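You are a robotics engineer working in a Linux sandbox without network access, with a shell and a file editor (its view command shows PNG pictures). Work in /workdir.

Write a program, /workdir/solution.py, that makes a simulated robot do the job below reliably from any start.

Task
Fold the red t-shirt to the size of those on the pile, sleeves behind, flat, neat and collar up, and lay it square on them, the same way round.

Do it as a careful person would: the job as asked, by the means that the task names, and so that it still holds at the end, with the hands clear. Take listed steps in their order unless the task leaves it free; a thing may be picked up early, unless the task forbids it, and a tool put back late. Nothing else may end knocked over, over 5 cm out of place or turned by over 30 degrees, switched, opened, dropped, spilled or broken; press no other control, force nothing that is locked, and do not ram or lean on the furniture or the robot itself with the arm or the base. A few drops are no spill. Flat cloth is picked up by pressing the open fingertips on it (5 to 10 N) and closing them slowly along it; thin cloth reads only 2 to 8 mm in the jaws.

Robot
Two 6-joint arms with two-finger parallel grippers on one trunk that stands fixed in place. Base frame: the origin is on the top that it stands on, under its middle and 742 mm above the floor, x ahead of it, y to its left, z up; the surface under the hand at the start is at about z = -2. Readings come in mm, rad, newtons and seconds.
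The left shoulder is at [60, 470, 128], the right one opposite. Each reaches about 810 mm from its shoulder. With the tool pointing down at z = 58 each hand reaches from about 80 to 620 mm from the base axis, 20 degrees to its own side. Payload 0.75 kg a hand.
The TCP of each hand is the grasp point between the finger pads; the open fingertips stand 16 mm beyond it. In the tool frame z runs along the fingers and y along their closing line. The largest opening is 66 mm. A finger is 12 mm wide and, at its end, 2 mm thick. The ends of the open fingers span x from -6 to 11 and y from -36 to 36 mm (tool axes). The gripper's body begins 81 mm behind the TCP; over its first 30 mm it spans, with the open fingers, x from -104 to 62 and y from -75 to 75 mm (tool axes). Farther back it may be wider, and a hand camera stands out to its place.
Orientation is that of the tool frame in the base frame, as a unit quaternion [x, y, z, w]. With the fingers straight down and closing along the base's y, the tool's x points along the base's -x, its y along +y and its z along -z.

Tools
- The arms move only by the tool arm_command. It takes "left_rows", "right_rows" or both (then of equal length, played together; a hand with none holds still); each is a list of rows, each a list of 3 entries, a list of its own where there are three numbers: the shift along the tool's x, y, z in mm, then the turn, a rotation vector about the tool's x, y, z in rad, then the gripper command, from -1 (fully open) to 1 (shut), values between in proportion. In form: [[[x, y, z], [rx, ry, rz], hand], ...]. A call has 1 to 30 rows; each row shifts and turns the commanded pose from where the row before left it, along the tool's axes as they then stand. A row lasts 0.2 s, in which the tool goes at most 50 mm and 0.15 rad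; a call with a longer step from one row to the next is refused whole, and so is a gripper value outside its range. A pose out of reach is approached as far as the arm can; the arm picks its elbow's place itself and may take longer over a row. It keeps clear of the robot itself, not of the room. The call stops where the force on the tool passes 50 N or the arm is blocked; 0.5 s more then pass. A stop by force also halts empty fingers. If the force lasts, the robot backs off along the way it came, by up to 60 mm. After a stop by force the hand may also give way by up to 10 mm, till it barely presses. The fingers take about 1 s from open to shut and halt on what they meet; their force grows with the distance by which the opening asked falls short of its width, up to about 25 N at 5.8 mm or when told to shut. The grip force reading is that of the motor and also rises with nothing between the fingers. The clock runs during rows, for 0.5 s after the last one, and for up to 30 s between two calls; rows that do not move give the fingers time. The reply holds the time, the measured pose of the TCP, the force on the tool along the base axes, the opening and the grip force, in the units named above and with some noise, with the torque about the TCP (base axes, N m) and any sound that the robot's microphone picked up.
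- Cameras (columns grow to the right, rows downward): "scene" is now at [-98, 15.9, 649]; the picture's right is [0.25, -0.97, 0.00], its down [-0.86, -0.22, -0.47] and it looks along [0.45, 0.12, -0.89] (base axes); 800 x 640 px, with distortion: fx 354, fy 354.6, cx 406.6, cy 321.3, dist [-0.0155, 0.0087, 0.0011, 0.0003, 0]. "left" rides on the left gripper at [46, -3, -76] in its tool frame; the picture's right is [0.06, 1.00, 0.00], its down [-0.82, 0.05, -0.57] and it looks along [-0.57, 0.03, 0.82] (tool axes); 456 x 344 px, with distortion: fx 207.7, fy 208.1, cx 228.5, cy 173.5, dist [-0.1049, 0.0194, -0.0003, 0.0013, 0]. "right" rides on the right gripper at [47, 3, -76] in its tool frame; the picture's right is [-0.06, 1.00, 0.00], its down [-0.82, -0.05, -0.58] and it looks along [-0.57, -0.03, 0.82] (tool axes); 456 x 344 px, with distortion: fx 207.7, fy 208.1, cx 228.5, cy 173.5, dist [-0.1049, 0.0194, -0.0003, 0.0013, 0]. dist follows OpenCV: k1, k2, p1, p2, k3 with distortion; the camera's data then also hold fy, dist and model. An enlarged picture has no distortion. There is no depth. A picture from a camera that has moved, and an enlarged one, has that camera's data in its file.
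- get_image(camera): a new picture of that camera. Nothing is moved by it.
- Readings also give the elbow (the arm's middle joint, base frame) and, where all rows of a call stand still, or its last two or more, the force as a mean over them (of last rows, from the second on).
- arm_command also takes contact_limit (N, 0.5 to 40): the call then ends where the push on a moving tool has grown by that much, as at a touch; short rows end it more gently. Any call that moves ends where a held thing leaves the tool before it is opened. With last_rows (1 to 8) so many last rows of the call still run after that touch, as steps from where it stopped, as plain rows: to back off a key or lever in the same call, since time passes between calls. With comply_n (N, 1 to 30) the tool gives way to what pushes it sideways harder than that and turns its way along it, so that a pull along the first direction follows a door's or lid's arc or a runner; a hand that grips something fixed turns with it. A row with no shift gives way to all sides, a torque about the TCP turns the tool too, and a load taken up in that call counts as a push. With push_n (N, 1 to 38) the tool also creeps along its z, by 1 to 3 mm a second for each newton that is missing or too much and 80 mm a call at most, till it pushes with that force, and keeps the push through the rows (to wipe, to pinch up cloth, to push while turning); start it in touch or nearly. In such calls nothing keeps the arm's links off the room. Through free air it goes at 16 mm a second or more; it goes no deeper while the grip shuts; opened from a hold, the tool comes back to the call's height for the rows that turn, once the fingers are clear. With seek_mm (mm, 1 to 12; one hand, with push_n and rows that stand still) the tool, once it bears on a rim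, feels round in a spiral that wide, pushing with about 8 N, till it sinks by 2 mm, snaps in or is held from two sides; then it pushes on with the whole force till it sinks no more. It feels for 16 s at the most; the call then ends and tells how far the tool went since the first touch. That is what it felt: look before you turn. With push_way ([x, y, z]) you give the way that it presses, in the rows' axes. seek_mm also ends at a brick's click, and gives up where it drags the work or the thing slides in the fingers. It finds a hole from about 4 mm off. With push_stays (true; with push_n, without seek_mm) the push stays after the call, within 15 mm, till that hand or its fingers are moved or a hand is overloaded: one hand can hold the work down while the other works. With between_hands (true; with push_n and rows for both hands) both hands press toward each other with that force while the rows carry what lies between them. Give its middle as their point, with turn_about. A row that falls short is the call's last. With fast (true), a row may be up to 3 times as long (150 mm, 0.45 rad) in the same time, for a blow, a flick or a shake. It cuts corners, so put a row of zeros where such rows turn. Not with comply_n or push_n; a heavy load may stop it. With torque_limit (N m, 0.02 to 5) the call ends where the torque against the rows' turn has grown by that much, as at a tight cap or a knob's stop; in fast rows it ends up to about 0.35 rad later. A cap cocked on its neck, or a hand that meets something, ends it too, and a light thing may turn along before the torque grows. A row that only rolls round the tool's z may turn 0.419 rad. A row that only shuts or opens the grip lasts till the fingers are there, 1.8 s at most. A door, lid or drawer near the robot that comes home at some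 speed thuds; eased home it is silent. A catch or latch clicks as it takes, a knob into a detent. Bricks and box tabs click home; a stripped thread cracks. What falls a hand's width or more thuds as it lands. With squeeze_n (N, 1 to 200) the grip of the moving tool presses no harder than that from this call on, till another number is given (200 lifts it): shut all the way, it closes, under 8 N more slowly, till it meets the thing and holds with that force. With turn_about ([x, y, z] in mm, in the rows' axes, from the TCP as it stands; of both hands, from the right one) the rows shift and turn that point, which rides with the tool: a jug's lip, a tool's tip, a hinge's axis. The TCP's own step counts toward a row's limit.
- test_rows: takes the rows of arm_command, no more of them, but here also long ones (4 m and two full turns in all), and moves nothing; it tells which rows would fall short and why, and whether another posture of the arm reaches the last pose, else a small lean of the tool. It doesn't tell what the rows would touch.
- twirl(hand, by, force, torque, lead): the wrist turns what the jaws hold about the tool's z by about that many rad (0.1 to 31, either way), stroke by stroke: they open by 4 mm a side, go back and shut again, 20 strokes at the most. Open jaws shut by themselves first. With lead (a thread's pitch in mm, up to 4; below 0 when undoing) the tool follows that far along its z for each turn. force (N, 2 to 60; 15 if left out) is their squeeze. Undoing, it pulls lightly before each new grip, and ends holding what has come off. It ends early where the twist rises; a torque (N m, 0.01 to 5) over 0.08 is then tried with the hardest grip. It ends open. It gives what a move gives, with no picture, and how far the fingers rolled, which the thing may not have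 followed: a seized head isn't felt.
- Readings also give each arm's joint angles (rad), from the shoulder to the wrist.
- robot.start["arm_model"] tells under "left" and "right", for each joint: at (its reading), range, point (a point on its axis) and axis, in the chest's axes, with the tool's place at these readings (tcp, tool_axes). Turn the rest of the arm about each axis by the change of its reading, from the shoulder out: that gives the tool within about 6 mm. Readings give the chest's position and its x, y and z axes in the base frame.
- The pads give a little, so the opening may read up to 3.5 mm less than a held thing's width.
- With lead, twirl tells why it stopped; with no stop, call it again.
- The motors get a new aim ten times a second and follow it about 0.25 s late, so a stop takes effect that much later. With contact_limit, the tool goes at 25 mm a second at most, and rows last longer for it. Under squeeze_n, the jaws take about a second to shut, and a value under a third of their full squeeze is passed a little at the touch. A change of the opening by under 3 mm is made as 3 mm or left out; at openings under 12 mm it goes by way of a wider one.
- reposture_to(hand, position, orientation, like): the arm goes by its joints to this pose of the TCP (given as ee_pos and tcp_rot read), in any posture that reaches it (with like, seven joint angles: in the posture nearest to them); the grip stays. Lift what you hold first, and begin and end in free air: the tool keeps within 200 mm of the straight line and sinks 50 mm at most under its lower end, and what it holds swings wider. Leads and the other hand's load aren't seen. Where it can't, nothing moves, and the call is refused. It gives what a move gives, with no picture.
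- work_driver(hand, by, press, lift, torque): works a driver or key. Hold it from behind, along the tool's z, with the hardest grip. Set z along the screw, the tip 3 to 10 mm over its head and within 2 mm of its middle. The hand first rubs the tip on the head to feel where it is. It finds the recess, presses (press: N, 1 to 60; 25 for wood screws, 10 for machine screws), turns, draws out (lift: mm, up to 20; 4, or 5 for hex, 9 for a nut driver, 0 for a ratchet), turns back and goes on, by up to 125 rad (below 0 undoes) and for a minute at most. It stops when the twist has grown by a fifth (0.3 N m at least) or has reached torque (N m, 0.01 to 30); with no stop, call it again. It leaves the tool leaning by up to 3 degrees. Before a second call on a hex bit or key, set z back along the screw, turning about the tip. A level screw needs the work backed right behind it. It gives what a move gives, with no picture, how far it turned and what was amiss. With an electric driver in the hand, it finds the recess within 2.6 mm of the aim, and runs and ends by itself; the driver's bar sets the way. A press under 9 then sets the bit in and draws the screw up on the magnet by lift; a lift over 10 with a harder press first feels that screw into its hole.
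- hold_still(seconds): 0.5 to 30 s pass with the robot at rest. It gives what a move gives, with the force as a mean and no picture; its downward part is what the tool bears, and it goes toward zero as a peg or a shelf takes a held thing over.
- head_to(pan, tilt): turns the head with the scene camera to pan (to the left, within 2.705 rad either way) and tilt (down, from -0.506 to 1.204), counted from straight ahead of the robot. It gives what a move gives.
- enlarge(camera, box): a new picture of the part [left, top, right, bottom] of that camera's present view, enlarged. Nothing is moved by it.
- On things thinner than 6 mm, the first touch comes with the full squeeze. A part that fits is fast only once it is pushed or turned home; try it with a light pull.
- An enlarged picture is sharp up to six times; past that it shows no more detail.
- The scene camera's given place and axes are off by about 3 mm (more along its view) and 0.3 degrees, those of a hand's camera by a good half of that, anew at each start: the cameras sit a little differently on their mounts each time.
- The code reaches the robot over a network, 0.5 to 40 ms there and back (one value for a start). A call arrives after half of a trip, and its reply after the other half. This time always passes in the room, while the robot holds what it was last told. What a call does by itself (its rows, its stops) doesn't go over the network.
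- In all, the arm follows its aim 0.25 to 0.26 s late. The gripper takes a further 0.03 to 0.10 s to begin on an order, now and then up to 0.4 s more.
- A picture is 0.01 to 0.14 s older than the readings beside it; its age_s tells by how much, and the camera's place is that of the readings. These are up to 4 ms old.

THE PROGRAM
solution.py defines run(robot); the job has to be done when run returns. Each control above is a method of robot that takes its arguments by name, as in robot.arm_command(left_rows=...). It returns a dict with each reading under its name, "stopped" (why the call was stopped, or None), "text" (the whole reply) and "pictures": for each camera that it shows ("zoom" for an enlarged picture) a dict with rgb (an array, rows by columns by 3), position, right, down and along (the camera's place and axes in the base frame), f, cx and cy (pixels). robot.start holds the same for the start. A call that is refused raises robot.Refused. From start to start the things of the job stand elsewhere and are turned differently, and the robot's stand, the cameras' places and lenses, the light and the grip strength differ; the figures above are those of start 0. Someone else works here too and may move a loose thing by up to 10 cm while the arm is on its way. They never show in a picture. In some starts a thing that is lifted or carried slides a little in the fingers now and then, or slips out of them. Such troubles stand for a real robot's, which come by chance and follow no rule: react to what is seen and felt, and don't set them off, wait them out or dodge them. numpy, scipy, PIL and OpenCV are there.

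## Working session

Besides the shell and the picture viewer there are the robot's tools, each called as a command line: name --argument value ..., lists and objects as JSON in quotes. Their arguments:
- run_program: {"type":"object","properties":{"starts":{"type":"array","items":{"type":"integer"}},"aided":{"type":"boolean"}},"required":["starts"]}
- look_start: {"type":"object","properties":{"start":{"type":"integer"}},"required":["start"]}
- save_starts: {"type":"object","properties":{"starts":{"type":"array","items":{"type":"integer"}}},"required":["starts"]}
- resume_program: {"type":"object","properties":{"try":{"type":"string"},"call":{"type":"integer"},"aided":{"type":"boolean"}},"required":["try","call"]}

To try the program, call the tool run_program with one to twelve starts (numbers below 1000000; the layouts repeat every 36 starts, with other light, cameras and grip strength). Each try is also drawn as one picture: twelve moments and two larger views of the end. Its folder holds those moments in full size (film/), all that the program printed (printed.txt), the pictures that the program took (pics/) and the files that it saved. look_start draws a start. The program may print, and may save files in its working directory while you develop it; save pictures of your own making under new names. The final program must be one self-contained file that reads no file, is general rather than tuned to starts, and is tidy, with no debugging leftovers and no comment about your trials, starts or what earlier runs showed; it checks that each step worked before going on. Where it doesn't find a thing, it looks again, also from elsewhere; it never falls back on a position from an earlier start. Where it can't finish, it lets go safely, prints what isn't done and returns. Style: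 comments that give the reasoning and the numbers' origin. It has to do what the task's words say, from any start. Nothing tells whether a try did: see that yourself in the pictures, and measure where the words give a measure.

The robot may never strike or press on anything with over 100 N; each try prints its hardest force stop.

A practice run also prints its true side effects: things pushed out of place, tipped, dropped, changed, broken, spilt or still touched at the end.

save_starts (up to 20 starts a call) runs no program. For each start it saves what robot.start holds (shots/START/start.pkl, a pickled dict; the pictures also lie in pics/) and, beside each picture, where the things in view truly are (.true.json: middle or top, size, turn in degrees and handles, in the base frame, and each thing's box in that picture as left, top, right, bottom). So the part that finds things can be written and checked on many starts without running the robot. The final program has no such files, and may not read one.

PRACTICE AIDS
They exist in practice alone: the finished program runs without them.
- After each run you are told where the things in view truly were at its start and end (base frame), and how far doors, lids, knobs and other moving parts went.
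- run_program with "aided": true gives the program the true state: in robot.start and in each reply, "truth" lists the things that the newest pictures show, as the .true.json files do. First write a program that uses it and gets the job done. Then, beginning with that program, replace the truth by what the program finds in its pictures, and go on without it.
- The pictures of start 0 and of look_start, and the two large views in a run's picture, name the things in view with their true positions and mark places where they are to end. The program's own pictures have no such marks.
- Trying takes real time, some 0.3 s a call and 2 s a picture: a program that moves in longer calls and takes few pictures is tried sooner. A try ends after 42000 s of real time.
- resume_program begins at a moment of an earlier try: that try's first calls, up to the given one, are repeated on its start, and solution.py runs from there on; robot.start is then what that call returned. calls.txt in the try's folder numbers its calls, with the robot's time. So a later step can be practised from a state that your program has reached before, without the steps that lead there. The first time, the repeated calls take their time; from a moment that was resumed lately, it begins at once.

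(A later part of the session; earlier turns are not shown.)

```bash
cd /workdir && ls src && wc -l src/* && cat src/a_base.py && cat src/c_arms.py
```

```text
a_base.py
b_see.py
c_arms.py
d_job.py
z_dev.py
  264 src/a_base.py
  284 src/b_see.py
  297 src/c_arms.py
  760 src/d_job.py
  131 src/z_dev.py
 1736 total
"""Fold the red t-shirt and lay it square on the pile.

1. The pile is slid to a berth where both hands reach all of it.
2. The shirt is lifted by two corners and laid down again, till it lies flat and face up.
3. It is lifted at the waist and laid down halved, with the hem under the collar.
4. It is lifted by both ends of its left side fold and laid on the pile in a zigzag, which turns both sides and
   sleeves behind it. It is measured against the pile before the hands let go, and laid anew if it is off.
5. It is patted flat and measured again, and the pile is slid back to where it stood.

Lengths are in mm, angles in rad. A place on the table is a complex number
x + iy, a direction is one of length 1, and multiplying by it turns.
"""
from collections import namedtuple
from itertools import combinations, product
import re

import cv2
import numpy as np
from scipy.ndimage import gaussian_filter1d, maximum_filter1d, median_filter
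from scipy.spatial import cKDTree
from scipy.spatial.transform import Rotation

HANDS = ("left", "right")
SIDE = {"left": 1, "right": -1}

# The robot, from its description and its arm model.
SHOULDER = {"left": 60 + 470j, "right": 60 - 470j}
SHOULDER_Z = 128
UPPER_ARM, FOREARM = 306, 300
TCP_TO_TIP, WRIST_TO_TIP = 16, 216
# A little inside the joints' ends; the elbow keeps 0.43 rad from straight, where it would be weak and jerky.
JOINT_RANGES = np.array([(-3, 3), (-1.5, 1.38), (0.43, 2.8), (-1.6, 1.6), (-1.7, 2.1), (-2.9, 2.9)])
EASY_ROLL, FULL_ROLL = 1.35, 2.6        # the joint ends at 3.1
FULL_OPENING = 66
MOST_ROWS = 30
MAST = -15 + 0j             # carries the scene camera
# Middles of balls of about 30 mm radius that cover the gripper's fingers and body (tool axes, from the tips).
FINGERS = np.array([(0, -10, -20), (0, 10, -20), (0, -28, -65), (0, 28, -65)])
BODY = np.array([(0, -50, -120), (0, 0, -120), (0, 50, -120), (35, 0, -105),
                 (-45, 0, -130), (-80, 0, -130), (0, 0, -175), (0, 0, -220)])

# The robot stands on the work top, so that is within about 1 cm of z = 0. This is near
# enough for the cameras; the fingers find the top by touch each time.
TABLE_Z = -4
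PILE_HEIGHT = 36            # two folded shirts
PACKET_HEIGHT = 52          # the middle of the rounded edge of a third one on top
TUB_HEIGHT = 70

# Half the outline of the flat shirt: along its axis from the collar + i * across.
# Collar tip, shoulder, upper and lower end of the cuff, armpit, hem corner.
HALF_SHIRT = np.array([51j, 8 + 60j, 105 + 243j, 187 + 198j, 172 + 158j, 430 + 157j])
HEM = HALF_SHIRT[-1]
FLAT_AREA = 142000          # within that outline
CHEST = 165                 # from the collar tips to the middle of the print
WAIST = 235                 # from the hem to the halving pinch; the fold forms about 20 nearer the hem
LEAD = 21                   # of the hem beyond the halved shirt's shoulders: just short of the collar's tips
CREASE = 81                 # from the axis to a side fold: half the pile's width, less the fold's bulge


class Failed(Exception):
    """A step did not work."""


# ------------------------------------------------------------------ geometry

def unit(z):
    return z / np.maximum(np.abs(z), 1e-9)


def dot(a, b):
    return (a * np.conj(b)).real


def turn(angle):
    return np.exp(1j * angle)


def xy(places):
    return np.stack([np.real(places), np.imag(places)], axis=-1)


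def xyz(places, z):
    return np.stack(np.broadcast_arrays(np.real(places), np.imag(places), z), axis=-1).astype(float)


def landing(start, rays, height):
    """Where rays from `start` meet the level `height` above the table."""
    reach = (TABLE_Z + height - start[..., 2]) / np.minimum(rays[:, 2], -1e-3)
    return (start + reach[:, None] * rays) @ (1, 1j, 0)


def resample(line, spacing):
    """Evenly spaced points along a polyline."""
    line = np.asarray(line, complex)
    run = np.r_[0, np.cumsum(np.abs(np.diff(line)))]
    return np.interp(np.arange(0, run[-1], spacing), run, line)


def mirrored(half, spacing):
    """Points all round the shape of which `half` is the left half."""
    return resample(np.r_[half, np.conj(half)[::-1], half[0]], spacing)


def grid(low, high, spacing):
    """Points filling the rectangle between two corners."""
    return np.add.outer(np.arange(low.real, high.real + 1, spacing),
                        1j * np.arange(low.imag, high.imag + 1, spacing))


class Frame(namedtuple("Frame", "origin axis")):
    """A thing's own coordinates on the table. The length of `axis` is its scale."""

    def at(self, own):
        return self.origin + self.axis * own

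    def own(self, place):
        return (place - self.origin) / self.axis

    def carry(self, own):
        return Frame(self.at(own.origin), self.axis * own.axis)

    def relative(self, frame):
        return Frame(self.own(frame.origin), frame.axis / self.axis)

    def along(self, distance):
        return Frame(self.at(distance), self.axis)

    @property
    def ahead(self):
        return unit(self.axis)


class Outline:
    """A closed outline on the table: anticlockwise points with their outward normals."""

    SPACING = 2

    def __init__(self, ring, height):
        self.height = height
        self.area = (np.conj(ring) * np.roll(ring, -1)).imag.sum() / 2
        if self.area < 0:
            ring, self.area = ring[::-1], -self.area
        ring = gaussian_filter1d(ring, 1.5, mode="wrap")
        self.points = resample(np.r_[ring, ring[0]], self.SPACING)
        self.normals = -1j * unit(np.roll(self.points, -2) - np.roll(self.points, 2))
        self.tree = cKDTree(xy(self.points))

    def distance(self, places):
        return self.tree.query(xy(places))[0]

    def covers(self, places):
        nearest = self.tree.query(xy(places))[1]
        return dot(places - self.points[nearest], self.normals[nearest]) < 0

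    def filled(self, spacing=10):
        corners = [complex(*corner) for corner in (self.tree.mins, self.tree.maxes)]
        places = grid(*corners, spacing).ravel()
        return np.r_[self.points, places[self.covers(places)]]

    def edge(self, near, direction, half_width=6):
        """Where the line through `near` leaves the shape going along `direction`."""
        own = (self.points - near) / direction
        hits = own.real[(np.abs(own.imag) < half_width) & (dot(self.normals, direction) > 0)]
        if not len(hits):
            raise Failed("the shirt's edge is not where it should be")
        closest = hits[np.argmin(np.abs(hits))]
        return near + direction * hits[np.abs(hits - closest) < 15].mean()

    def corners(self, leg=30):
        """(place, outward direction, bend) of each corner that points outward."""
        steps = leg // self.SPACING
        before = unit(self.points - np.roll(self.points, steps))
        after = unit(np.roll(self.points, -steps) - self.points)
        bend = np.angle(after / before)
        peaks = (bend == maximum_filter1d(bend, steps + 1, mode="wrap")) & (bend > 0.5)
        return [(self.points[i], unit(before[i] - after[i]), bend[i]) for i in np.flatnonzero(peaks)]

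    def fit(self, shape, frame, weights=1.0, spread=(15, 0.1, 0.04)):
        """Shift, turn and scale `frame` a little, so that `shape`, given in it, lies on the outline.

        `spread` is how much of each is to be expected. Points without a partner count less and less.
        """
        stiffness = np.diag(1 / np.array([spread[0], *spread]) ** 2)
        weights = np.broadcast_to(weights, shape.shape)
        weights = 2 * weights / weights.sum()       # as telling as eight points good to 2 mm
        change, fitted = np.zeros(4), frame
        for doubt in (30, 20, 20, 12, 12, 8, 8, 6, 6, 6):
            places = fitted.at(shape)
            gap, partner = self.tree.query(xy(places))
            normal, arm = self.normals[partner], places - fitted.origin
            slope = np.c_[normal.real, normal.imag, dot(1j * arm, normal), dot(arm, normal)]
            pull = slope.T * weights / (1 + (gap / doubt) ** 2) ** 2
            miss = dot(places - self.points[partner], normal)
            change -= np.linalg.solve(pull @ slope + stiffness, pull @ miss + stiffness @ change)
            fitted = Frame(frame.origin + complex(*change[:2]), frame.axis * np.exp(change[3] + 1j * change[2]))
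        return fitted


# ------------------------------------------------------------------ pictures

class Picture:
    """A camera's picture, sorted into the colours of the things."""

    def __init__(self, data):
        self.position = np.array(data["position"], float)
        self.axes = np.array([data["right"], data["down"], data["along"]], float)
        self.lens = np.array([[data["f"], 0, data["cx"]], [0, data.get("fy", data["f"]), data["cy"]], [0, 0, 1]])
        self.distortion = np.array(data.get("dist", np.zeros(5)), float)

        # The pale top is taken for white, which cancels the light's and the camera's colour cast.
        rgb = cv2.GaussianBlur(np.asarray(data["rgb"], np.float32), (0, 0), 0.8) + 4
        top, bottom = rgb.max(axis=2), rgb.min(axis=2)
        pale = (bottom > 0.6 * np.percentile(bottom, 97)) & (np.abs(np.log(rgb[..., 0] / rgb[..., 1])) < 0.25)
        white = np.median(rgb[pale], axis=0) if pale.mean() > 0.02 else np.full(3, top.max())
        r, g, b = cv2.split(rgb / white.astype(np.float32))
        self.light = (r + g + b) / 3
        # In strong light the camera cuts the print's red off at about that of the top.
        self.yellow = (g > 1.3 * b) & (0.9 * np.minimum(g, 1) < r) & (r < 1.4 * g) & (g > 0.55)
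        self.red = (r > 1.18 * g + 0.1) & (r > 1.2 * b) & ~self.yellow
        self.green = (g > 1.1 * r) & (g > 0.73 * r + 0.37 * b) & (g + r > 1.7 * b) & (g > 0.22) & (r < 0.9)
        self.blue = (b > 1.15 * r + 0.1) & (b > g)
        self.black = (np.maximum(r, g) < 0.42) & ~self.red

    def pixels(self, points):
        seen = (np.reshape(points, (-1, 3)) - self.position) @ self.axes.T
        found = cv2.projectPoints(seen, np.zeros(3), np.zeros(3), self.lens, self.distortion)[0]
        return found.reshape(np.shape(points)[:-1] + (2,))

    def rays(self, pixels):
        flat = cv2.undistortPoints(np.asarray(pixels, float).reshape(-1, 1, 2), self.lens, self.distortion)[:, 0]
        return np.c_[flat, np.ones(len(flat))] @ self.axes

    def sample(self, layer, places, height):
        """The values of `layer` at places in the room; zero outside the picture."""
        column, row = np.moveaxis(np.rint(self.pixels(xyz(places, TABLE_Z + height))).astype(int), -1, 0)
        inside = (row >= 0) & (row < layer.shape[0]) & (column >= 0) & (column < layer.shape[1])
        return layer[row * inside, column * inside] * inside

    @staticmethod
    def borders(mask):
        mask = cv2.morphologyEx(mask.astype(np.uint8), cv2.MORPH_OPEN, np.ones((3, 3)))
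        mask = cv2.morphologyEx(mask, cv2.MORPH_CLOSE, np.ones((3, 3)))
        rings = cv2.findContours(mask, cv2.RETR_EXTERNAL, cv2.CHAIN_APPROX_NONE)[0]
        return [ring[:, 0] for ring in rings if len(ring) > 60]

    def outline(self, mask, height):
        """The largest garment-sized patch of `mask` within the arms' reach, or None."""
        rings = [landing(self.position, self.rays(ring), height) for ring in self.borders(mask)]
        found = [Outline(ring, height) for ring in rings
                 if -100 < ring.mean().real < 620 and abs(ring.mean().imag) < 640
                 and np.abs(ring - ring.mean()).max() < 450]
        return max((o for o in found if o.area > 100 ** 2), key=lambda o: o.area, default=None)

    def shirt(self, height):
        return self.outline(self.red | self.yellow, height)

    def shirt_edge(self):
        """Rays to the shirt's true edge: not where a finger or the picture's frame cuts it off."""
        hidden = cv2.morphologyEx(self.black.astype(np.uint8), cv2.MORPH_OPEN, np.ones((3, 3)))
        hidden[:len(hidden) // 3] = 0       # the fingers don't reach into the top third: that is shadow
        hidden[[0, -1]] = hidden[:, [0, -1]] = 1
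        hidden = cv2.dilate(hidden, np.ones((11, 11)))
        edge = [p for ring in self.borders(self.red | self.yellow) for p in ring if not hidden[p[1], p[0]]]
        return self.rays(edge) if edge else np.zeros((0, 3))


# ------------------------------------------------------------------ poses of the hands

def leaning(lean):
    """The rotation that swings downward fingertips toward `lean`, by its length."""
    return Rotation.from_rotvec([lean.imag, -lean.real, 0]).as_matrix()


def orientation(facing, lean=0j):
    """Fingers down, the tool's -x along `facing`; then leaning."""
    return leaning(lean) @ [[-facing.real, -facing.imag, 0], [-facing.imag, facing.real, 0], [0, 0, -1]]


class Pose(namedtuple("Pose", "place z rot opening")):
    """Where the fingertips are, how the tool is turned and how far it is open."""

    def moved(self, by=0, up=0, **changes):
        return self._replace(place=self.place + by, z=self.z + up, **changes)

    def point(self, in_tool):
        return xyz(self.place, self.z) + np.asarray(in_tool) @ self.rot.T

    @property
    def facing(self):
        return unit(complex(self.rot[1, 1] - self.rot[0, 0], -self.rot[1, 0] - self.rot[0, 1]))

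    @property
    def lowest(self):
        """The height of the lowest corner of the fingertips, which span x from -6 to 11."""
        return self.point([(x, y * self.opening / 2, 0) for x in (-6, 11) for y in (-1, 1)])[:, 2].min()

    @property
    def lean(self):
        return np.arccos(np.clip(-self.rot[2, 2], -1, 1))


def joints(hand, pose):
    """Heading, upper arm from upright, elbow from straight, forearm's twist, wrist's bend and tool's roll."""
    x, y, z = pose.point((0, 0, -WRIST_TO_TIP)) - xyz(SHOULDER[hand], SHOULDER_Z)
    span = np.clip(np.linalg.norm((x, y, z)), 10, UPPER_ARM + FOREARM)
    elbow = np.arccos((span ** 2 - UPPER_ARM ** 2 - FOREARM ** 2) / (2 * UPPER_ARM * FOREARM))
    heading, upper = np.arctan2(y, x), np.arctan2(np.hypot(x, y), z) - np.angle(UPPER_ARM + FOREARM * turn(elbow))
    tool = Rotation.from_euler("ZY", (heading, upper + elbow)).as_matrix().T @ pose.rot
    sideways = tool[0] + 1j * tool[1]
    twist = np.angle(sideways[2] ** 2) / 2
    sideways /= turn(twist)
    return np.array([heading, upper, elbow, twist, np.arctan2(sideways[2].real, tool[2, 2]),
                     np.arctan2(*sideways[:2].imag)])


def pose_of(hand, angles, opening):
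    heading, upper, elbow = angles[:3]
    wrist = (UPPER_ARM + FOREARM * turn(elbow)) * turn(upper)      # up + i * outward
    rot = (Rotation.from_euler("ZY", (heading, upper + elbow)) * Rotation.from_euler("ZYZ", angles[3:])).as_matrix()
    x, y, z = WRIST_TO_TIP * rot[:, 2]
    return Pose(SHOULDER[hand] + wrist.imag * turn(heading) + complex(x, y), SHOULDER_Z + wrist.real + z, rot, opening)


def reachable(hand, pose):
    angles = joints(hand, pose)
    return np.all((JOINT_RANGES[:, 0] < angles) & (angles < JOINT_RANGES[:, 1]))


def clear_of_wall(pose):
    return pose.point(BODY)[:, 0].max() < FAR_LIMIT - 30


def tub_gap(tub, poses):
    """How near a hand comes to the tub (a cKDTree) on its straight way from pose to pose."""
    balls = np.array([pose.point(np.r_[FINGERS, BODY]) for pose in [poses[0], *poses]])
    balls = np.linspace(balls[:-1], balls[1:], 5)
    return np.hypot(tub.query(balls[..., :2])[0], np.maximum(balls[..., 2] - TABLE_Z - TUB_HEIGHT, 0)).min() - 30


def has_room(hand, pose):
    """Whether the forearm and the gripper's body keep clear of the mast, the arm's own base and the wall."""
    body = pose.point(BODY)[:, :2] @ (1, 1j)
    forearm = SHOULDER[hand] + np.linspace(0.5, 1, 11) * (body[-1] - SHOULDER[hand])
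    return (abs(pose.place - MAST) > 120 and np.abs(np.r_[body, forearm] - MAST).min() > 85
            and np.abs(body - SHOULDER[hand]).min() > 143 and clear_of_wall(pose))


def carrying(hand, place, z, facing, opening=0, lean=0j):
    """The pose at a place. If the reach asks for that, it leans away from the shoulder, or even falls a bit short."""
    away = unit(place - SHOULDER[hand])
    for short, kept in product((0, 10, 20, 35), lean * np.array([1, 0.6, 0.3, 0])):
        for more in np.arange(0, 1.55 - abs(kept), 0.05):
            pose = Pose(place - short * away, z, orientation(facing, kept + more * away), opening)
            if reachable(hand, pose) and clear_of_wall(pose):
                return pose
    raise Failed(f"the {hand} hand does not reach far enough")


def nearest_reachable(hand, pose):
    """The pose with the fingers swung as little as the reach asks.
    The wrist stays bent down and to one side: passing through straight it would have to flip."""
    swings = sorted(grid(-1.4 - 1.4j, 0.5 + 0.5j, 0.1).ravel(), key=abs)
    for short, swing in product((0, 15, 35), swings):
        swung = pose.moved(short * unit(SHOULDER[hand] - pose.place), rot=pose.rot @ leaning(swing))
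        twist, bend = joints(hand, swung)[3:5]
        if -0.2 < twist < 1.35 and bend * np.cos(twist) > 0.25 and reachable(hand, swung) and has_room(hand, swung):
            return swung
    raise Failed(f"the {hand} hand does not reach far enough")


def apart(poses):
    left, right = (pose.point(BODY) for pose in poses)
    return np.linalg.norm(left[:, None] - right, axis=2).min() > 90


def carrying_both(places, heights, facings, tilt=0j):
    """Poses for the left and the right hand side by side, their bodies leaning apart as far as they must."""
    inward = unit(places[1] - places[0])
    for lean in np.arange(0, 1.3, 0.1):
        poses = [carrying(hand, place, z, facing, 0, tilt + lean * inward * SIDE[hand])
                 for hand, place, z, facing in zip(HANDS, places, heights, facings)]
        if apart(poses):
            return poses
    raise Failed("the hands would meet")


def withdrawn(hand, pose, distance):
    """The pose drawn back along the fingers, or more steeply if there is no room behind them."""
    x, y, z = -distance * pose.rot[:, 2]
    lean = pose.lean * unit(complex(*pose.rot[:2, 2]))
    for part in (1, 0.5, 0):
        back = carrying(hand, pose.place + part * complex(x, y), pose.z + max(z, distance / 2), pose.facing,
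                        pose.opening, lean)
        if has_room(hand, back):
            break
    return back


def looking(hand, pose):
    """The pose from which the hand's camera has the place of `pose` and its surroundings in clear view."""
    back = withdrawn(hand, pose.moved(opening=FULL_OPENING), 125)
    aside = back.moved(-35 * pose.facing)
    return aside if reachable(hand, aside) and has_room(hand, aside) else back


# A pinch on the cloth's edge: one finger on the cloth and one, `outward` of it, on the table, so that
# all layers come between them. `slack` is how far the closing line may be turned from `outward`.
# The hand faces to the side of `facing`, or else away from its shoulder. On thick cloth the inner finger
# would hold the outer one off the table, and the lowest layers would pass under it: so the hand is tilted
# by `dip`, outer finger down, and goes inward by `scoop` as it shuts.
Grip = namedtuple("Grip", "place outward opening slack facing dip scoop", defaults=[None, 0, 0])


def pinching(hand, grip):
    """(cost, pose) for each way to make a pinch. For reach, the hand leans about the closing line."""
    away = grip.facing or grip.place - SHOULDER[hand]
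    ways = []
    for twist, lean in product(np.linspace(-1, 1, 7) * grip.slack, np.arange(0, 1.01, 0.05)):
        facing = 1j * grip.outward * turn(twist)
        facing *= 1 if dot(facing, away) > 0 else -1
        # The fingers' ends span x from -6 to 11; leaning, they bear on the corner at 11.
        bearing = 2.5 + 6 * min(1, lean / 0.3)
        rot = orientation(facing, lean * facing)
        rot = rot @ Rotation.from_rotvec([grip.dip * np.sign(dot(1j * facing, grip.outward)), 0, 0]).as_matrix()
        pose = Pose(grip.place + bearing * facing, TABLE_Z, rot, grip.opening)
        if has_room(hand, pose) and reachable(hand, pose) and reachable(hand, pose.moved(up=45)):
            ways.append((lean + 0.7 * abs(twist), pose))
    return ways


def plan_pinch(grips):
    """The most upright poses for one or two pinches that keep the hands apart, or None."""
    ways = product(*(pinching(hand, grip) for hand, grip in grips.items()))
    for way in sorted(ways, key=lambda way: sum(cost ** 2 for cost, _ in way)):
        poses = [pose for _, pose in way]
        if len(poses) == 1 or apart(poses):
            return dict(zip(grips, poses))
    return None


# ------------------------------------------------------------------ moving

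class Arms:
    """Turns way points into rows. Rows count from the commanded pose, so that is kept here as `aim`."""

    def __init__(self, robot):
        self.robot = robot
        self.readings = robot.hold_still(seconds=0.5)
        self.aim = {hand: self.read(hand) for hand in HANDS}

    def read(self, hand):
        rot = Rotation.from_quat(self.readings[hand + "_tcp_rot"]).as_matrix()
        x, y, z = np.array(self.readings[hand + "_ee_pos"]) + TCP_TO_TIP * rot[:, 2]
        return Pose(complex(x, y), z, rot, min(self.readings[hand + "_opening"], FULL_OPENING))

    def holds(self, hand):
        """Empty jaws read 0; one ply of the shirt reads about 1 mm."""
        return self.aim[hand].opening == 0 and self.read(hand).opening > 0.6

    def move(self, ways, step=46, **options):
        """Go through each hand's list of poses, both hands in step. Returns the hand that touched, if any."""
        tracks = {hand: [self.aim[hand]] for hand in ways}
        legs = list(zip(*ways.values()))
        for goals, stride in zip(legs, np.broadcast_to(step, len(legs))):
            starts = [track[-1] for track in tracks.values()]
            turns = [Rotation.from_matrix(a.rot.T @ b.rot).as_rotvec() for a, b in zip(starts, goals)]
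            longest = max(np.hypot(abs(b.place - a.place), b.z - a.z) for a, b in zip(starts, goals))
            count = int(np.ceil(max(1, longest / stride, np.linalg.norm(turns, axis=1).max() / 0.147)))
            for track, a, b, spin in zip(tracks.values(), starts, goals, turns):
                track += [Pose(a.place + part * (b.place - a.place), a.z + part * (b.z - a.z),
                               a.rot @ Rotation.from_rotvec(part * spin).as_matrix(), b.opening)
                          for part in np.arange(1, count + 1) / count]
        played, touched = self.play({hand: track[:MOST_ROWS + 1] for hand, track in tracks.items()}, options)
        rest = {hand: track[played + 1:] for hand, track in tracks.items()}
        return self.move(rest, **options) if any(rest.values()) and not touched else touched

    def play(self, tracks, options):
        """One call. Returns how many rows it played, and the hand that touched, if any.

        A row that falls short ends the call. If that was by under a centimetre, the move can go on from there.
        """
        rows = {hand + "_rows": [self.row(a, b) for a, b in zip(track, track[1:])] for hand, track in tracks.items()}
        try:
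            self.readings = self.robot.arm_command(**rows, **options)
        except self.robot.Refused as refusal:
            raise Failed(f"a move was refused: {refusal}") from None
        stopped = self.readings["stopped"] or ""
        touch = re.search(r"\((\w+) hand\).*as much as was asked", stopped)
        short = re.search(r"(\w+) hand out of reach.*?row (\d+).*?short by (\d+)", self.readings["text"])
        played = int(short[2]) if short else max(map(len, rows.values()))
        for hand, track in tracks.items():
            self.aim[hand] = track[played]
            if stopped or short:
                self.settle(hand)
        if stopped and not touch:
            raise Failed(f"a move was {stopped.split(' (the')[0]}")
        if short and int(short[3]) >= 10:
            raise Failed(f"the {short[1]} hand does not reach far enough")
        return played, touch and touch[1]

    def settle(self, hand):
        """Count on from where the hand has really got to."""
        self.aim[hand] = self.read(hand)._replace(opening=self.aim[hand].opening)

    @staticmethod
    def row(a, b):
        tcp = (0, 0, -TCP_TO_TIP)
        return [(a.rot.T @ (b.point(tcp) - a.point(tcp))).tolist(),
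                Rotation.from_matrix(a.rot.T @ b.rot).as_rotvec().tolist(),
                float(np.clip(1 - 2 * b.opening / FULL_OPENING, -1, 1))]

    def swing(self, hand, goal):
        """Way points on which all joints turn evenly, so that none meets its end; raised where they would dip."""
        start, parts, way = self.aim[hand], np.linspace(0, 1, 5)[1:-1], []
        for part in parts:
            angles = (1 - part) * joints(hand, start) + part * joints(hand, goal)
            pose, lowest = pose_of(hand, angles, goal.opening), start.z + part * (goal.z - start.z)
            while (pose.z < lowest or not clear_of_wall(pose)) and angles[1] > JOINT_RANGES[1, 0]:
                angles[1] -= 0.02
                pose = pose_of(hand, angles, goal.opening)
            way.append(pose)
        return way + [goal]

    def approach(self, hand, goal):
        """Bring the empty hand to a pose over the table, at last along its fingers."""
        self.move({hand: self.swing(hand, withdrawn(hand, goal, 75)) + [goal]})

    def touch_down(self, hands, surface=TABLE_Z):
        """Lower the hands till they touch. Joint friction also sets off the stop, so high ones don't count."""
        hands = list(hands)
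        for _ in range(10):
            touched = self.move({hand: [self.aim[hand]._replace(z=surface - 20)] for hand in hands},
                                step=5, contact_limit=5)
            if touched and self.read(touched).lowest < surface + 14:
                hands.remove(touched)
            if not hands:
                return
            if not touched:
                break
        raise Failed("the fingers did not find the table")

    def pressed(self, hand):
        """The aim that makes a touching hand press with 5 to 10 N.

        The soft arm gives with the square of its reach, and a little outward too.
        """
        out = self.aim[hand].place - SHOULDER[hand]
        depth = 2.5 + 1.1 * (abs(out) / 200) ** 2
        return self.aim[hand].moved(-0.4 * depth * unit(out))._replace(z=self.read(hand).z - depth)

    def shut(self, shifts):
        """Shut the fingers while the hands shift, and wait till they are there: the cloth reads 8 mm at most."""
        ways = {hand: [self.aim[hand].moved(shift, opening=0)] * 2 for hand, shift in shifts.items()}
        if any(shifts.values()):    # in steps, so that the hands keep up with the fingers
            for hand, shift in shifts.items():
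                ways[hand][:0] = [self.aim[hand].moved(part * shift, opening=opening) for part, opening
                                  in zip(np.linspace(0.2, 1, 7), np.linspace(self.aim[hand].opening, 15, 7))]
        self.move(ways, squeeze_n=24)
        for _ in range(3):
            if max(self.read(hand).opening for hand in shifts) > 8:
                self.readings = self.robot.hold_still(seconds=0.5)
```

```bash
cd /workdir && cat src/b_see.py
```

```text
# ------------------------------------------------------------------ recognising things

def find_square_end(outline, chest, depth):
    """The frame, in its middle and pointing inward, of a straight edge as wide as the shirt's body, from which
    both sides run on squarely for `depth`, and which lies below the chest if that shows. None if there is none."""
    corner = 1j * HEM.imag
    shape = resample([corner + depth, corner, -corner, -corner + depth], 6)
    best, best_miss = None, 9
    for (a, _, _), (b, _, _) in combinations(outline.corners(), 2):
        if 220 < abs(a - b) < 350:
            axis = 1j * unit(a - b)
            axis *= 1 if dot(axis, outline.points.mean() - a) > 0 else -1
            end = outline.fit(shape, Frame((a + b) / 2, axis), spread=(30, 0.2, 0.01))
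            miss = np.sqrt(np.mean(outline.distance(end.at(shape)) ** 2))
            below_chest = not chest or abs(end.own(chest.origin) - (HEM.real - CHEST)) < 70
            if miss < best_miss and 0.92 < abs(end.axis) < 1.08 and below_chest:
                best, best_miss = end, miss
    return best


def free_length(outline, hem):
    """How far up from the hem both sides are clear of the sleeves."""
    own = hem.own(outline.points)
    return own.real[(np.abs(own.imag) > HEM.imag + 22) & (own.real > 60)].min(initial=260)


def find_chest(outline, picture):
    """The frame of the print on the chest, pointing to the collar, or None if it doesn't show.

    It is a lemon with a leaf at its upper right. If the leaf is hidden: most of the shirt lies below the print.
    """
    places = outline.filled(3)
    lemon = places[picture.sample(picture.yellow, places, 8)]
    if 9 * len(lemon) < 1000:
        return None
    around = lemon.mean() + grid(-70 - 70j, 70 + 70j, 2).ravel()
    leaf = around[picture.sample(picture.green, around, 8) & outline.covers(around)]
    if 4 * len(leaf) < 70:
        return Frame(lemon.mean(), unit(lemon.mean() - places.mean()))
    return Frame(lemon.mean(), unit(leaf.mean() - lemon.mean()) * turn(0.36))


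def could_be_hem(outline, a, b):
    """Whether a straight edge about as long as the hem runs between two corners."""
    return 265 < abs(a - b) < 340 and outline.distance(resample([a, b], 10)).max() < 30


def find_hem_corners(outline, chest):
    """(place, outward direction) of both corners of the hem, if it lies open:
    those of a square end, or the ends of a straight edge below the chest."""
    sides = np.array([1j, -1j])
    hem = find_square_end(outline, chest, 130)
    if hem:
        return [(outline.points[np.abs(outline.points - hem.at(side * HEM.imag + 30 * (side - 1))).argmin()],
                 hem.ahead * unit(side - 1)) for side in sides]
    corners = [(place, outward) for place, outward, bend in outline.corners() if bend > 0.9]
    if not (chest and corners):
        return None
    expected = chest.at(CHEST - HEM.real + sides * HEM.imag)
    found = [min(corners, key=lambda corner: abs(corner[0] - place)) for place in expected]
    places = np.array([place for place, _ in found])
    return found if could_be_hem(outline, *places) and np.abs(places - expected).max() < 90 else None


def find_flat(outline, chest, leeway, waist=WAIST):
    """If the shirt lies flat, face up and collar away from the robot: the frame of the line on which to lift it
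    for halving. A print more than `leeway` off its place means that the front has slid over the back."""
    hem = chest and find_square_end(outline, chest, 190)
    if hem is None or hem.ahead.real < 0.7:
        return None
    shoulder = resample([HEM.real + 60j, HEM.real - 42 + 140j], 10)
    if outline.distance(hem.at(np.r_[shoulder, np.conj(shoulder)])).max() > 18 + leeway:
        return None
    astray = hem.own(chest.origin) - (HEM.real - CHEST)
    highest = free_length(outline, hem) - 10        # the fingers must not catch a sleeve
    if abs(astray) > leeway or highest < WAIST - 5:
        return None
    return Frame(hem.at(min(waist + astray.real / 2, highest)), hem.ahead)


def find_collar(picture, expected, height, reach):
    """The frame between the collar's tips, within `reach` of `expected`, and how clearly it shows:
    by what part the shadows to both sides of its front band, which is 14 wide, are darker than that."""
    across = np.linspace(-0.92, 0.92, 31)
    neckline = resample(59 * (np.abs(across) ** 2.5 - 1) + 58j * across, 3)
    normals = 1j * unit(np.gradient(neckline))
    shifts = grid(-reach, reach, 3).ravel()
    cloth = picture.light * cv2.erode(picture.red.astype(np.uint8), np.ones((3, 3)))
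    light = np.array([picture.sample(cloth, expected.at(shifts[:, None] + neckline + off * normals), height)
                      for off in (10, 7, 2, -2, -7, -10)])
    shadows, band = np.minimum(light[[0, 4]], light[[1, 5]]), light[2:4].mean(axis=0) + 1e-6
    clarity = np.mean(np.clip(1 - shadows / band, -0.2, 0.2) * light.all(axis=0), axis=(0, 2))
    # A collar that is drawn out of shape matches about as well in several places: take their middle.
    return expected.along(np.average(shifts, weights=np.exp(clarity / 0.007))), clarity.max()


# The halved shirt: its frame lies in the middle of the fold. Then come two places in that frame: between the
# collar's tips, and where the line of the left side fold meets the shoulder's edge. The hem lies `lead` beyond that.
Halved = namedtuple("Halved", "frame collar shoulder lead")


def find_halved(outline, picture, laid):
    corner = 1j * HEM.imag
    shape = resample([corner + 25, corner, -corner, -corner + 25], 6)
    fold = outline.fit(shape, laid.along(-20), spread=(30, 0.2, 0.03))
    fold = Frame(fold.origin, fold.ahead)
    collar = fold.own(find_collar(picture, fold.along(HEM.real / 2 + 8), 8, 34 + 34j)[0].origin)
    shoulder = collar + complex(-np.interp(CREASE, HALF_SHIRT[:3].imag, HALF_SHIRT[:3].real), CREASE)
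    edge = fold.own(outline.edge(fold.at(shoulder), fold.axis))
    # The shoulder slopes away, so farther out the hem shows from under it, unless it falls far short.
    own = fold.own(outline.points[dot(outline.normals, fold.axis) > 0.98]) - edge
    showing = own[(own.imag > -10) & (own.imag < 70) & (own.real > -40)]
    hem = edge + (min(np.median(showing.real), 0) if len(showing) > 6 else -20)
    shoulder = min(edge, shoulder, key=np.real)
    return Halved(fold, collar, shoulder, (hem - shoulder).real)


class Box(namedtuple("Box", "frame length width")):
    """A folded shirt: its frame lies in its middle and points along its length."""

    def filled(self, margin=0):
        corner = complex(self.length / 2 + margin, self.width / 2 + margin)
        return self.frame.at(grid(-corner, corner, 10)).ravel()

    def beyond(self, places):
        """How far places lie beyond the ends, and beyond the sides."""
        return np.abs(xy(self.frame.own(places))) - (self.length / 2, self.width / 2)


def fit_box(outline, about):
    """The rectangle whose sides the outline follows, lengthwise within 45 degrees of `about`."""
    # Raised to the fourth power, the directions of all four sides agree.
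    sides = unit(np.roll(outline.points, 20) - outline.points) / about
    axis = about * turn(np.angle(np.sum(sides ** 4)) / 4)
    ends = [np.percentile(dot(outline.points, way)[dot(outline.normals, way) > 0.7], 70)
            for way in axis * np.array([1, -1, 1j, -1j])]
    middle = axis * complex(ends[0] - ends[1], ends[2] - ends[3]) / 2
    return Box(Frame(middle, axis), ends[0] + ends[1], ends[2] + ends[3])


def find_pile(picture, about=None):
    """The top shirt of the pile, with its frame pointing to its collar (which lies `about` that way), or None."""
    outline = picture.outline(picture.green, PILE_HEIGHT - 10)
    if outline is None:
        return None
    box = fit_box(outline, about or 1)
    if about:
        return box
    if box.width > box.length:
        box = fit_box(outline, 1j * box.frame.axis)
    # The collar's band and shadow make one end's middle much less even than the other's.
    band = grid(box.length / 2 - 75 - 20j, box.length / 2 - 22 + 20j, 2)
    contrast = [picture.sample(picture.light, box.frame.at(end * band), PILE_HEIGHT).mean(axis=1).std()
                for end in (1, -1)]
    axis = box.frame.axis * (1 if contrast[0] > contrast[1] else -1)
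    return box._replace(frame=Frame(box.frame.origin, axis))


# The folded shirt is gauged against the pile at both ends of each side, going round from the left shoulder.
OUTWARD = np.repeat([1, -1j, -1, 1j], 2)
ENDWARD = OUTWARD * np.tile([1j, -1j], 4)
FLUSH = np.array([7, 5, 3, 3, 1, 1, 3, 3])          # what the gauges read on a twin of the pile's shirts
SETTLING = np.array([-12, -1, 6, 5, 6, 12, -3, 1])  # how they change as the shirt is let go and patted flat

Packet = namedtuple("Packet", "box overhangs aside faults")


def jutting(outline, box, camera, held):
    """How far anything sticks out of the folded shirt's box."""
    # What stands higher than the rest seems farther from the camera than it is.
    nearer = outline.points - 14 * unit(outline.points - complex(*camera[:2]))
    beyond = np.minimum(box.beyond(outline.points).max(axis=1), box.beyond(nearer).max(axis=1))
    for place in held:      # the fingers draw out a tuft, which sinks back when they let go
        beyond[np.abs(outline.points - place) < 75] -= 15
    if held:
        return beyond.max()
    # A broad tongue under the cross fold passes for the box's end. Lying low, it looks 5 mm longer than it is.
    own = box.frame.own(outline.points)
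    fold = -own.real[(own.real < 0) & (np.abs(own.imag) < 0.36 * box.width)]
    return max(beyond.max(), fold.max() - np.percentile(fold, 25) - 5)


def crookedness(outline, box):
    """How far the right side fold, which no hand draws taut, strays from a straight line."""
    own = box.frame.own(outline.points)
    side = own[(own.imag < -0.3 * box.width) & (np.abs(own.real) < 0.38 * box.length)]
    if len(side) < 10:
        return box.width / 5
    return np.ptp(side.imag - np.polyval(np.polyfit(side.real, side.imag, 1), side.real))


def shadowed(outline, picture, box):
    """The area of the folded shirt's top that lies in shadows as deep as only bunched cloth casts them."""
    corner = complex(box.length, box.width) / 2 - (8 + 8j)
    places = box.frame.at(grid(20 - corner, corner, 2))     # without the cross fold, which curves away from the light
    light = picture.sample(picture.light, places, PACKET_HEIGHT)
    plain = outline.covers(places) & ~picture.sample(picture.green, places, PACKET_HEIGHT)
    return 4 * np.sum(plain & (light < 0.7 * np.minimum(median_filter(light, 15), np.median(light))))


def judge_packet(outline, picture, pile, held=()):
    """Measure the folded shirt on the pile, which may still be `held` at two places: how far it stands out at
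    each gauge, how far left of its middle the collar lies, and its faults, each as a part of what is allowed."""
    box = fit_box(outline, pile.frame.axis)
    own, middle = pile.frame.own(outline.points), pile.frame.own(box.frame.origin)
    reach = [dot(own, out)[dot(own - middle, end) > 45].max(initial=0) for out, end in zip(OUTWARD, ENDWARD)]
    overhangs = reach - np.abs(dot(complex(pile.length, pile.width) / 2, OUTWARD)) - FLUSH
    collar, clarity = find_collar(picture, box.frame.along(box.length / 2), PACKET_HEIGHT + 8, 36 + 60j)
    astray = box.frame.own(collar.origin) - box.length / 2
    if held:
        overhangs += SETTLING
        overhangs[0] = overhangs[:2].mean()     # the pinched shoulder goes half way to the level of the free one
        astray = 0.8 * (astray + 10 - 7j)       # the pinch draws the collar toward itself
    sides = np.sort(overhangs.reshape(4, 2))
    off_size = np.abs(sides[:2] + sides[2:]).max(axis=1)        # opposite sides, where nearest and where farthest
    around = box.filled(60)
    bare = box.beyond(around[picture.sample(picture.green, around, PILE_HEIGHT - 10)]).max(axis=1)
    # The task allows 25 mm in size and at the edges, and 15 mm for what sticks out. The other limits lie well beyond
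    # what a neat shirt shows: its corners leave 6% of its box empty, and its collar casts 50 square mm of deep shadow.
    return Packet(box, overhangs, astray.imag, {
        "its length is wrong": off_size[0] / 25,
        "its width is wrong": off_size[1] / 25,
        "its edges are off the pile's": np.abs(overhangs).max() / 25,
        "it lies askew": np.abs(np.diff(sides)).max() / 25,
        "it leaves the pile bare": np.sort(np.r_[bare, np.zeros(4)])[-4] / 25,
        "something sticks out": jutting(outline, box, picture.position, held) / 15,
        "it is not square": (1 - outline.area / (box.length * box.width)) / (0.22 if held else 0.15),
        "its side is not straight": crookedness(outline, box) / 22,
        "it is not smooth": 0 if held else shadowed(outline, picture, box) / 450,
        "its collar is not in the middle": np.hypot(astray.imag, astray.real / 2) / 24,
        "its collar does not show": (0.047 / max(clarity, 0.03)) ** 2})


def hand_error(views, outline, place, floor=None):
    """How far a hand has to aim beside `place` to meet it, or None if the shirt isn't as in `outline`.

    The hand's readings are up to 1 cm and 6 degrees off, but its camera is true to its fingers. So the hand is
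    shifted and turned about its fingertips till the edge in its `views` (picture, read pose) lies on the outline.
    `floor` is the height that it read on the table.
    """
    tips, cameras, rays = [], [], []
    for picture, pose in views:
        edge = picture.shirt_edge()
        seen = landing(picture.position, edge, outline.height)
        chosen = np.unique(np.round(seen / 4), return_index=True)[1]
        for ray in edge[chosen[np.abs(seen[chosen] - place) < 200]]:
            tips.append(pose.point((0, 0, 0)))
            cameras.append(picture.position - tips[-1])
            rays.append(ray)
    if len(rays) < 15:
        return None
    tips, cameras, rays = map(np.array, (tips, cameras, rays))

    def edge_with(error):
        spin = Rotation.from_rotvec(error[3:])
        return landing(tips + error[:3] + spin.apply(cameras), spin.apply(rays), outline.height)

    expected = np.array([0, 0, 0 if floor is None else TABLE_Z - floor, 0, 0, 0])
    stiffness = np.diag(1 / np.array([12, 12, 7 if floor is None else 1.5, 0.04, 0.04, 0.04]) ** 2)
    error = expected.astype(float)
    for doubt in (30, 25, 20, 15, 12, 10, 8, 8, 6, 6, 6, 6):
        seen = edge_with(error)
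        gap, partner = outline.tree.query(xy(seen))
        normal = outline.normals[partner]
        slope = np.array([dot(edge_with(error + nudge) - seen, normal) / 1e-4 for nudge in 1e-4 * np.eye(6)])
        # The edge's height is unsure, which tells the more the flatter a ray is. Six points in a row count as one.
        slant = dot(rays @ (1, 1j, 0), normal) / rays[:, 2]
        unsure = 1 + (np.abs(seen - place) / 50) ** 2 + (slant * (1 + outline.height / 4)) ** 2
        pull = slope / (6 * 1.5 ** 2 * unsure) / (1 + gap ** 2 / (doubt ** 2 + 9 * unsure)) ** 2
        miss = dot(seen - outline.points[partner], normal)
        error -= np.linalg.solve(pull @ slope.T + stiffness, pull @ miss + stiffness @ (error - expected))
    agreeing = np.average(gap < 6 + outline.height / 3, weights=1 / unsure)
    return -complex(*error[:2]) if agreeing > 0.5 and np.hypot(*error[:2]) < 35 else None


def find_tub(picture):
    """Places covered by the tub. Only under it is there blue both at table and at rim height."""
    places = grid(100 - 700j, 760 + 760j, 10)
    covered = picture.sample(picture.blue, places, 0) & picture.sample(picture.blue, places, TUB_HEIGHT)
    covered = cv2.morphologyEx(covered.astype(np.uint8), cv2.MORPH_CLOSE, np.ones((5, 5)))
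    covered = cv2.morphologyEx(covered, cv2.MORPH_OPEN, np.ones((5, 5)))
    return places[cv2.dilate(covered, np.ones((5, 5))) > 0]     # the rim is wider than the foot
```

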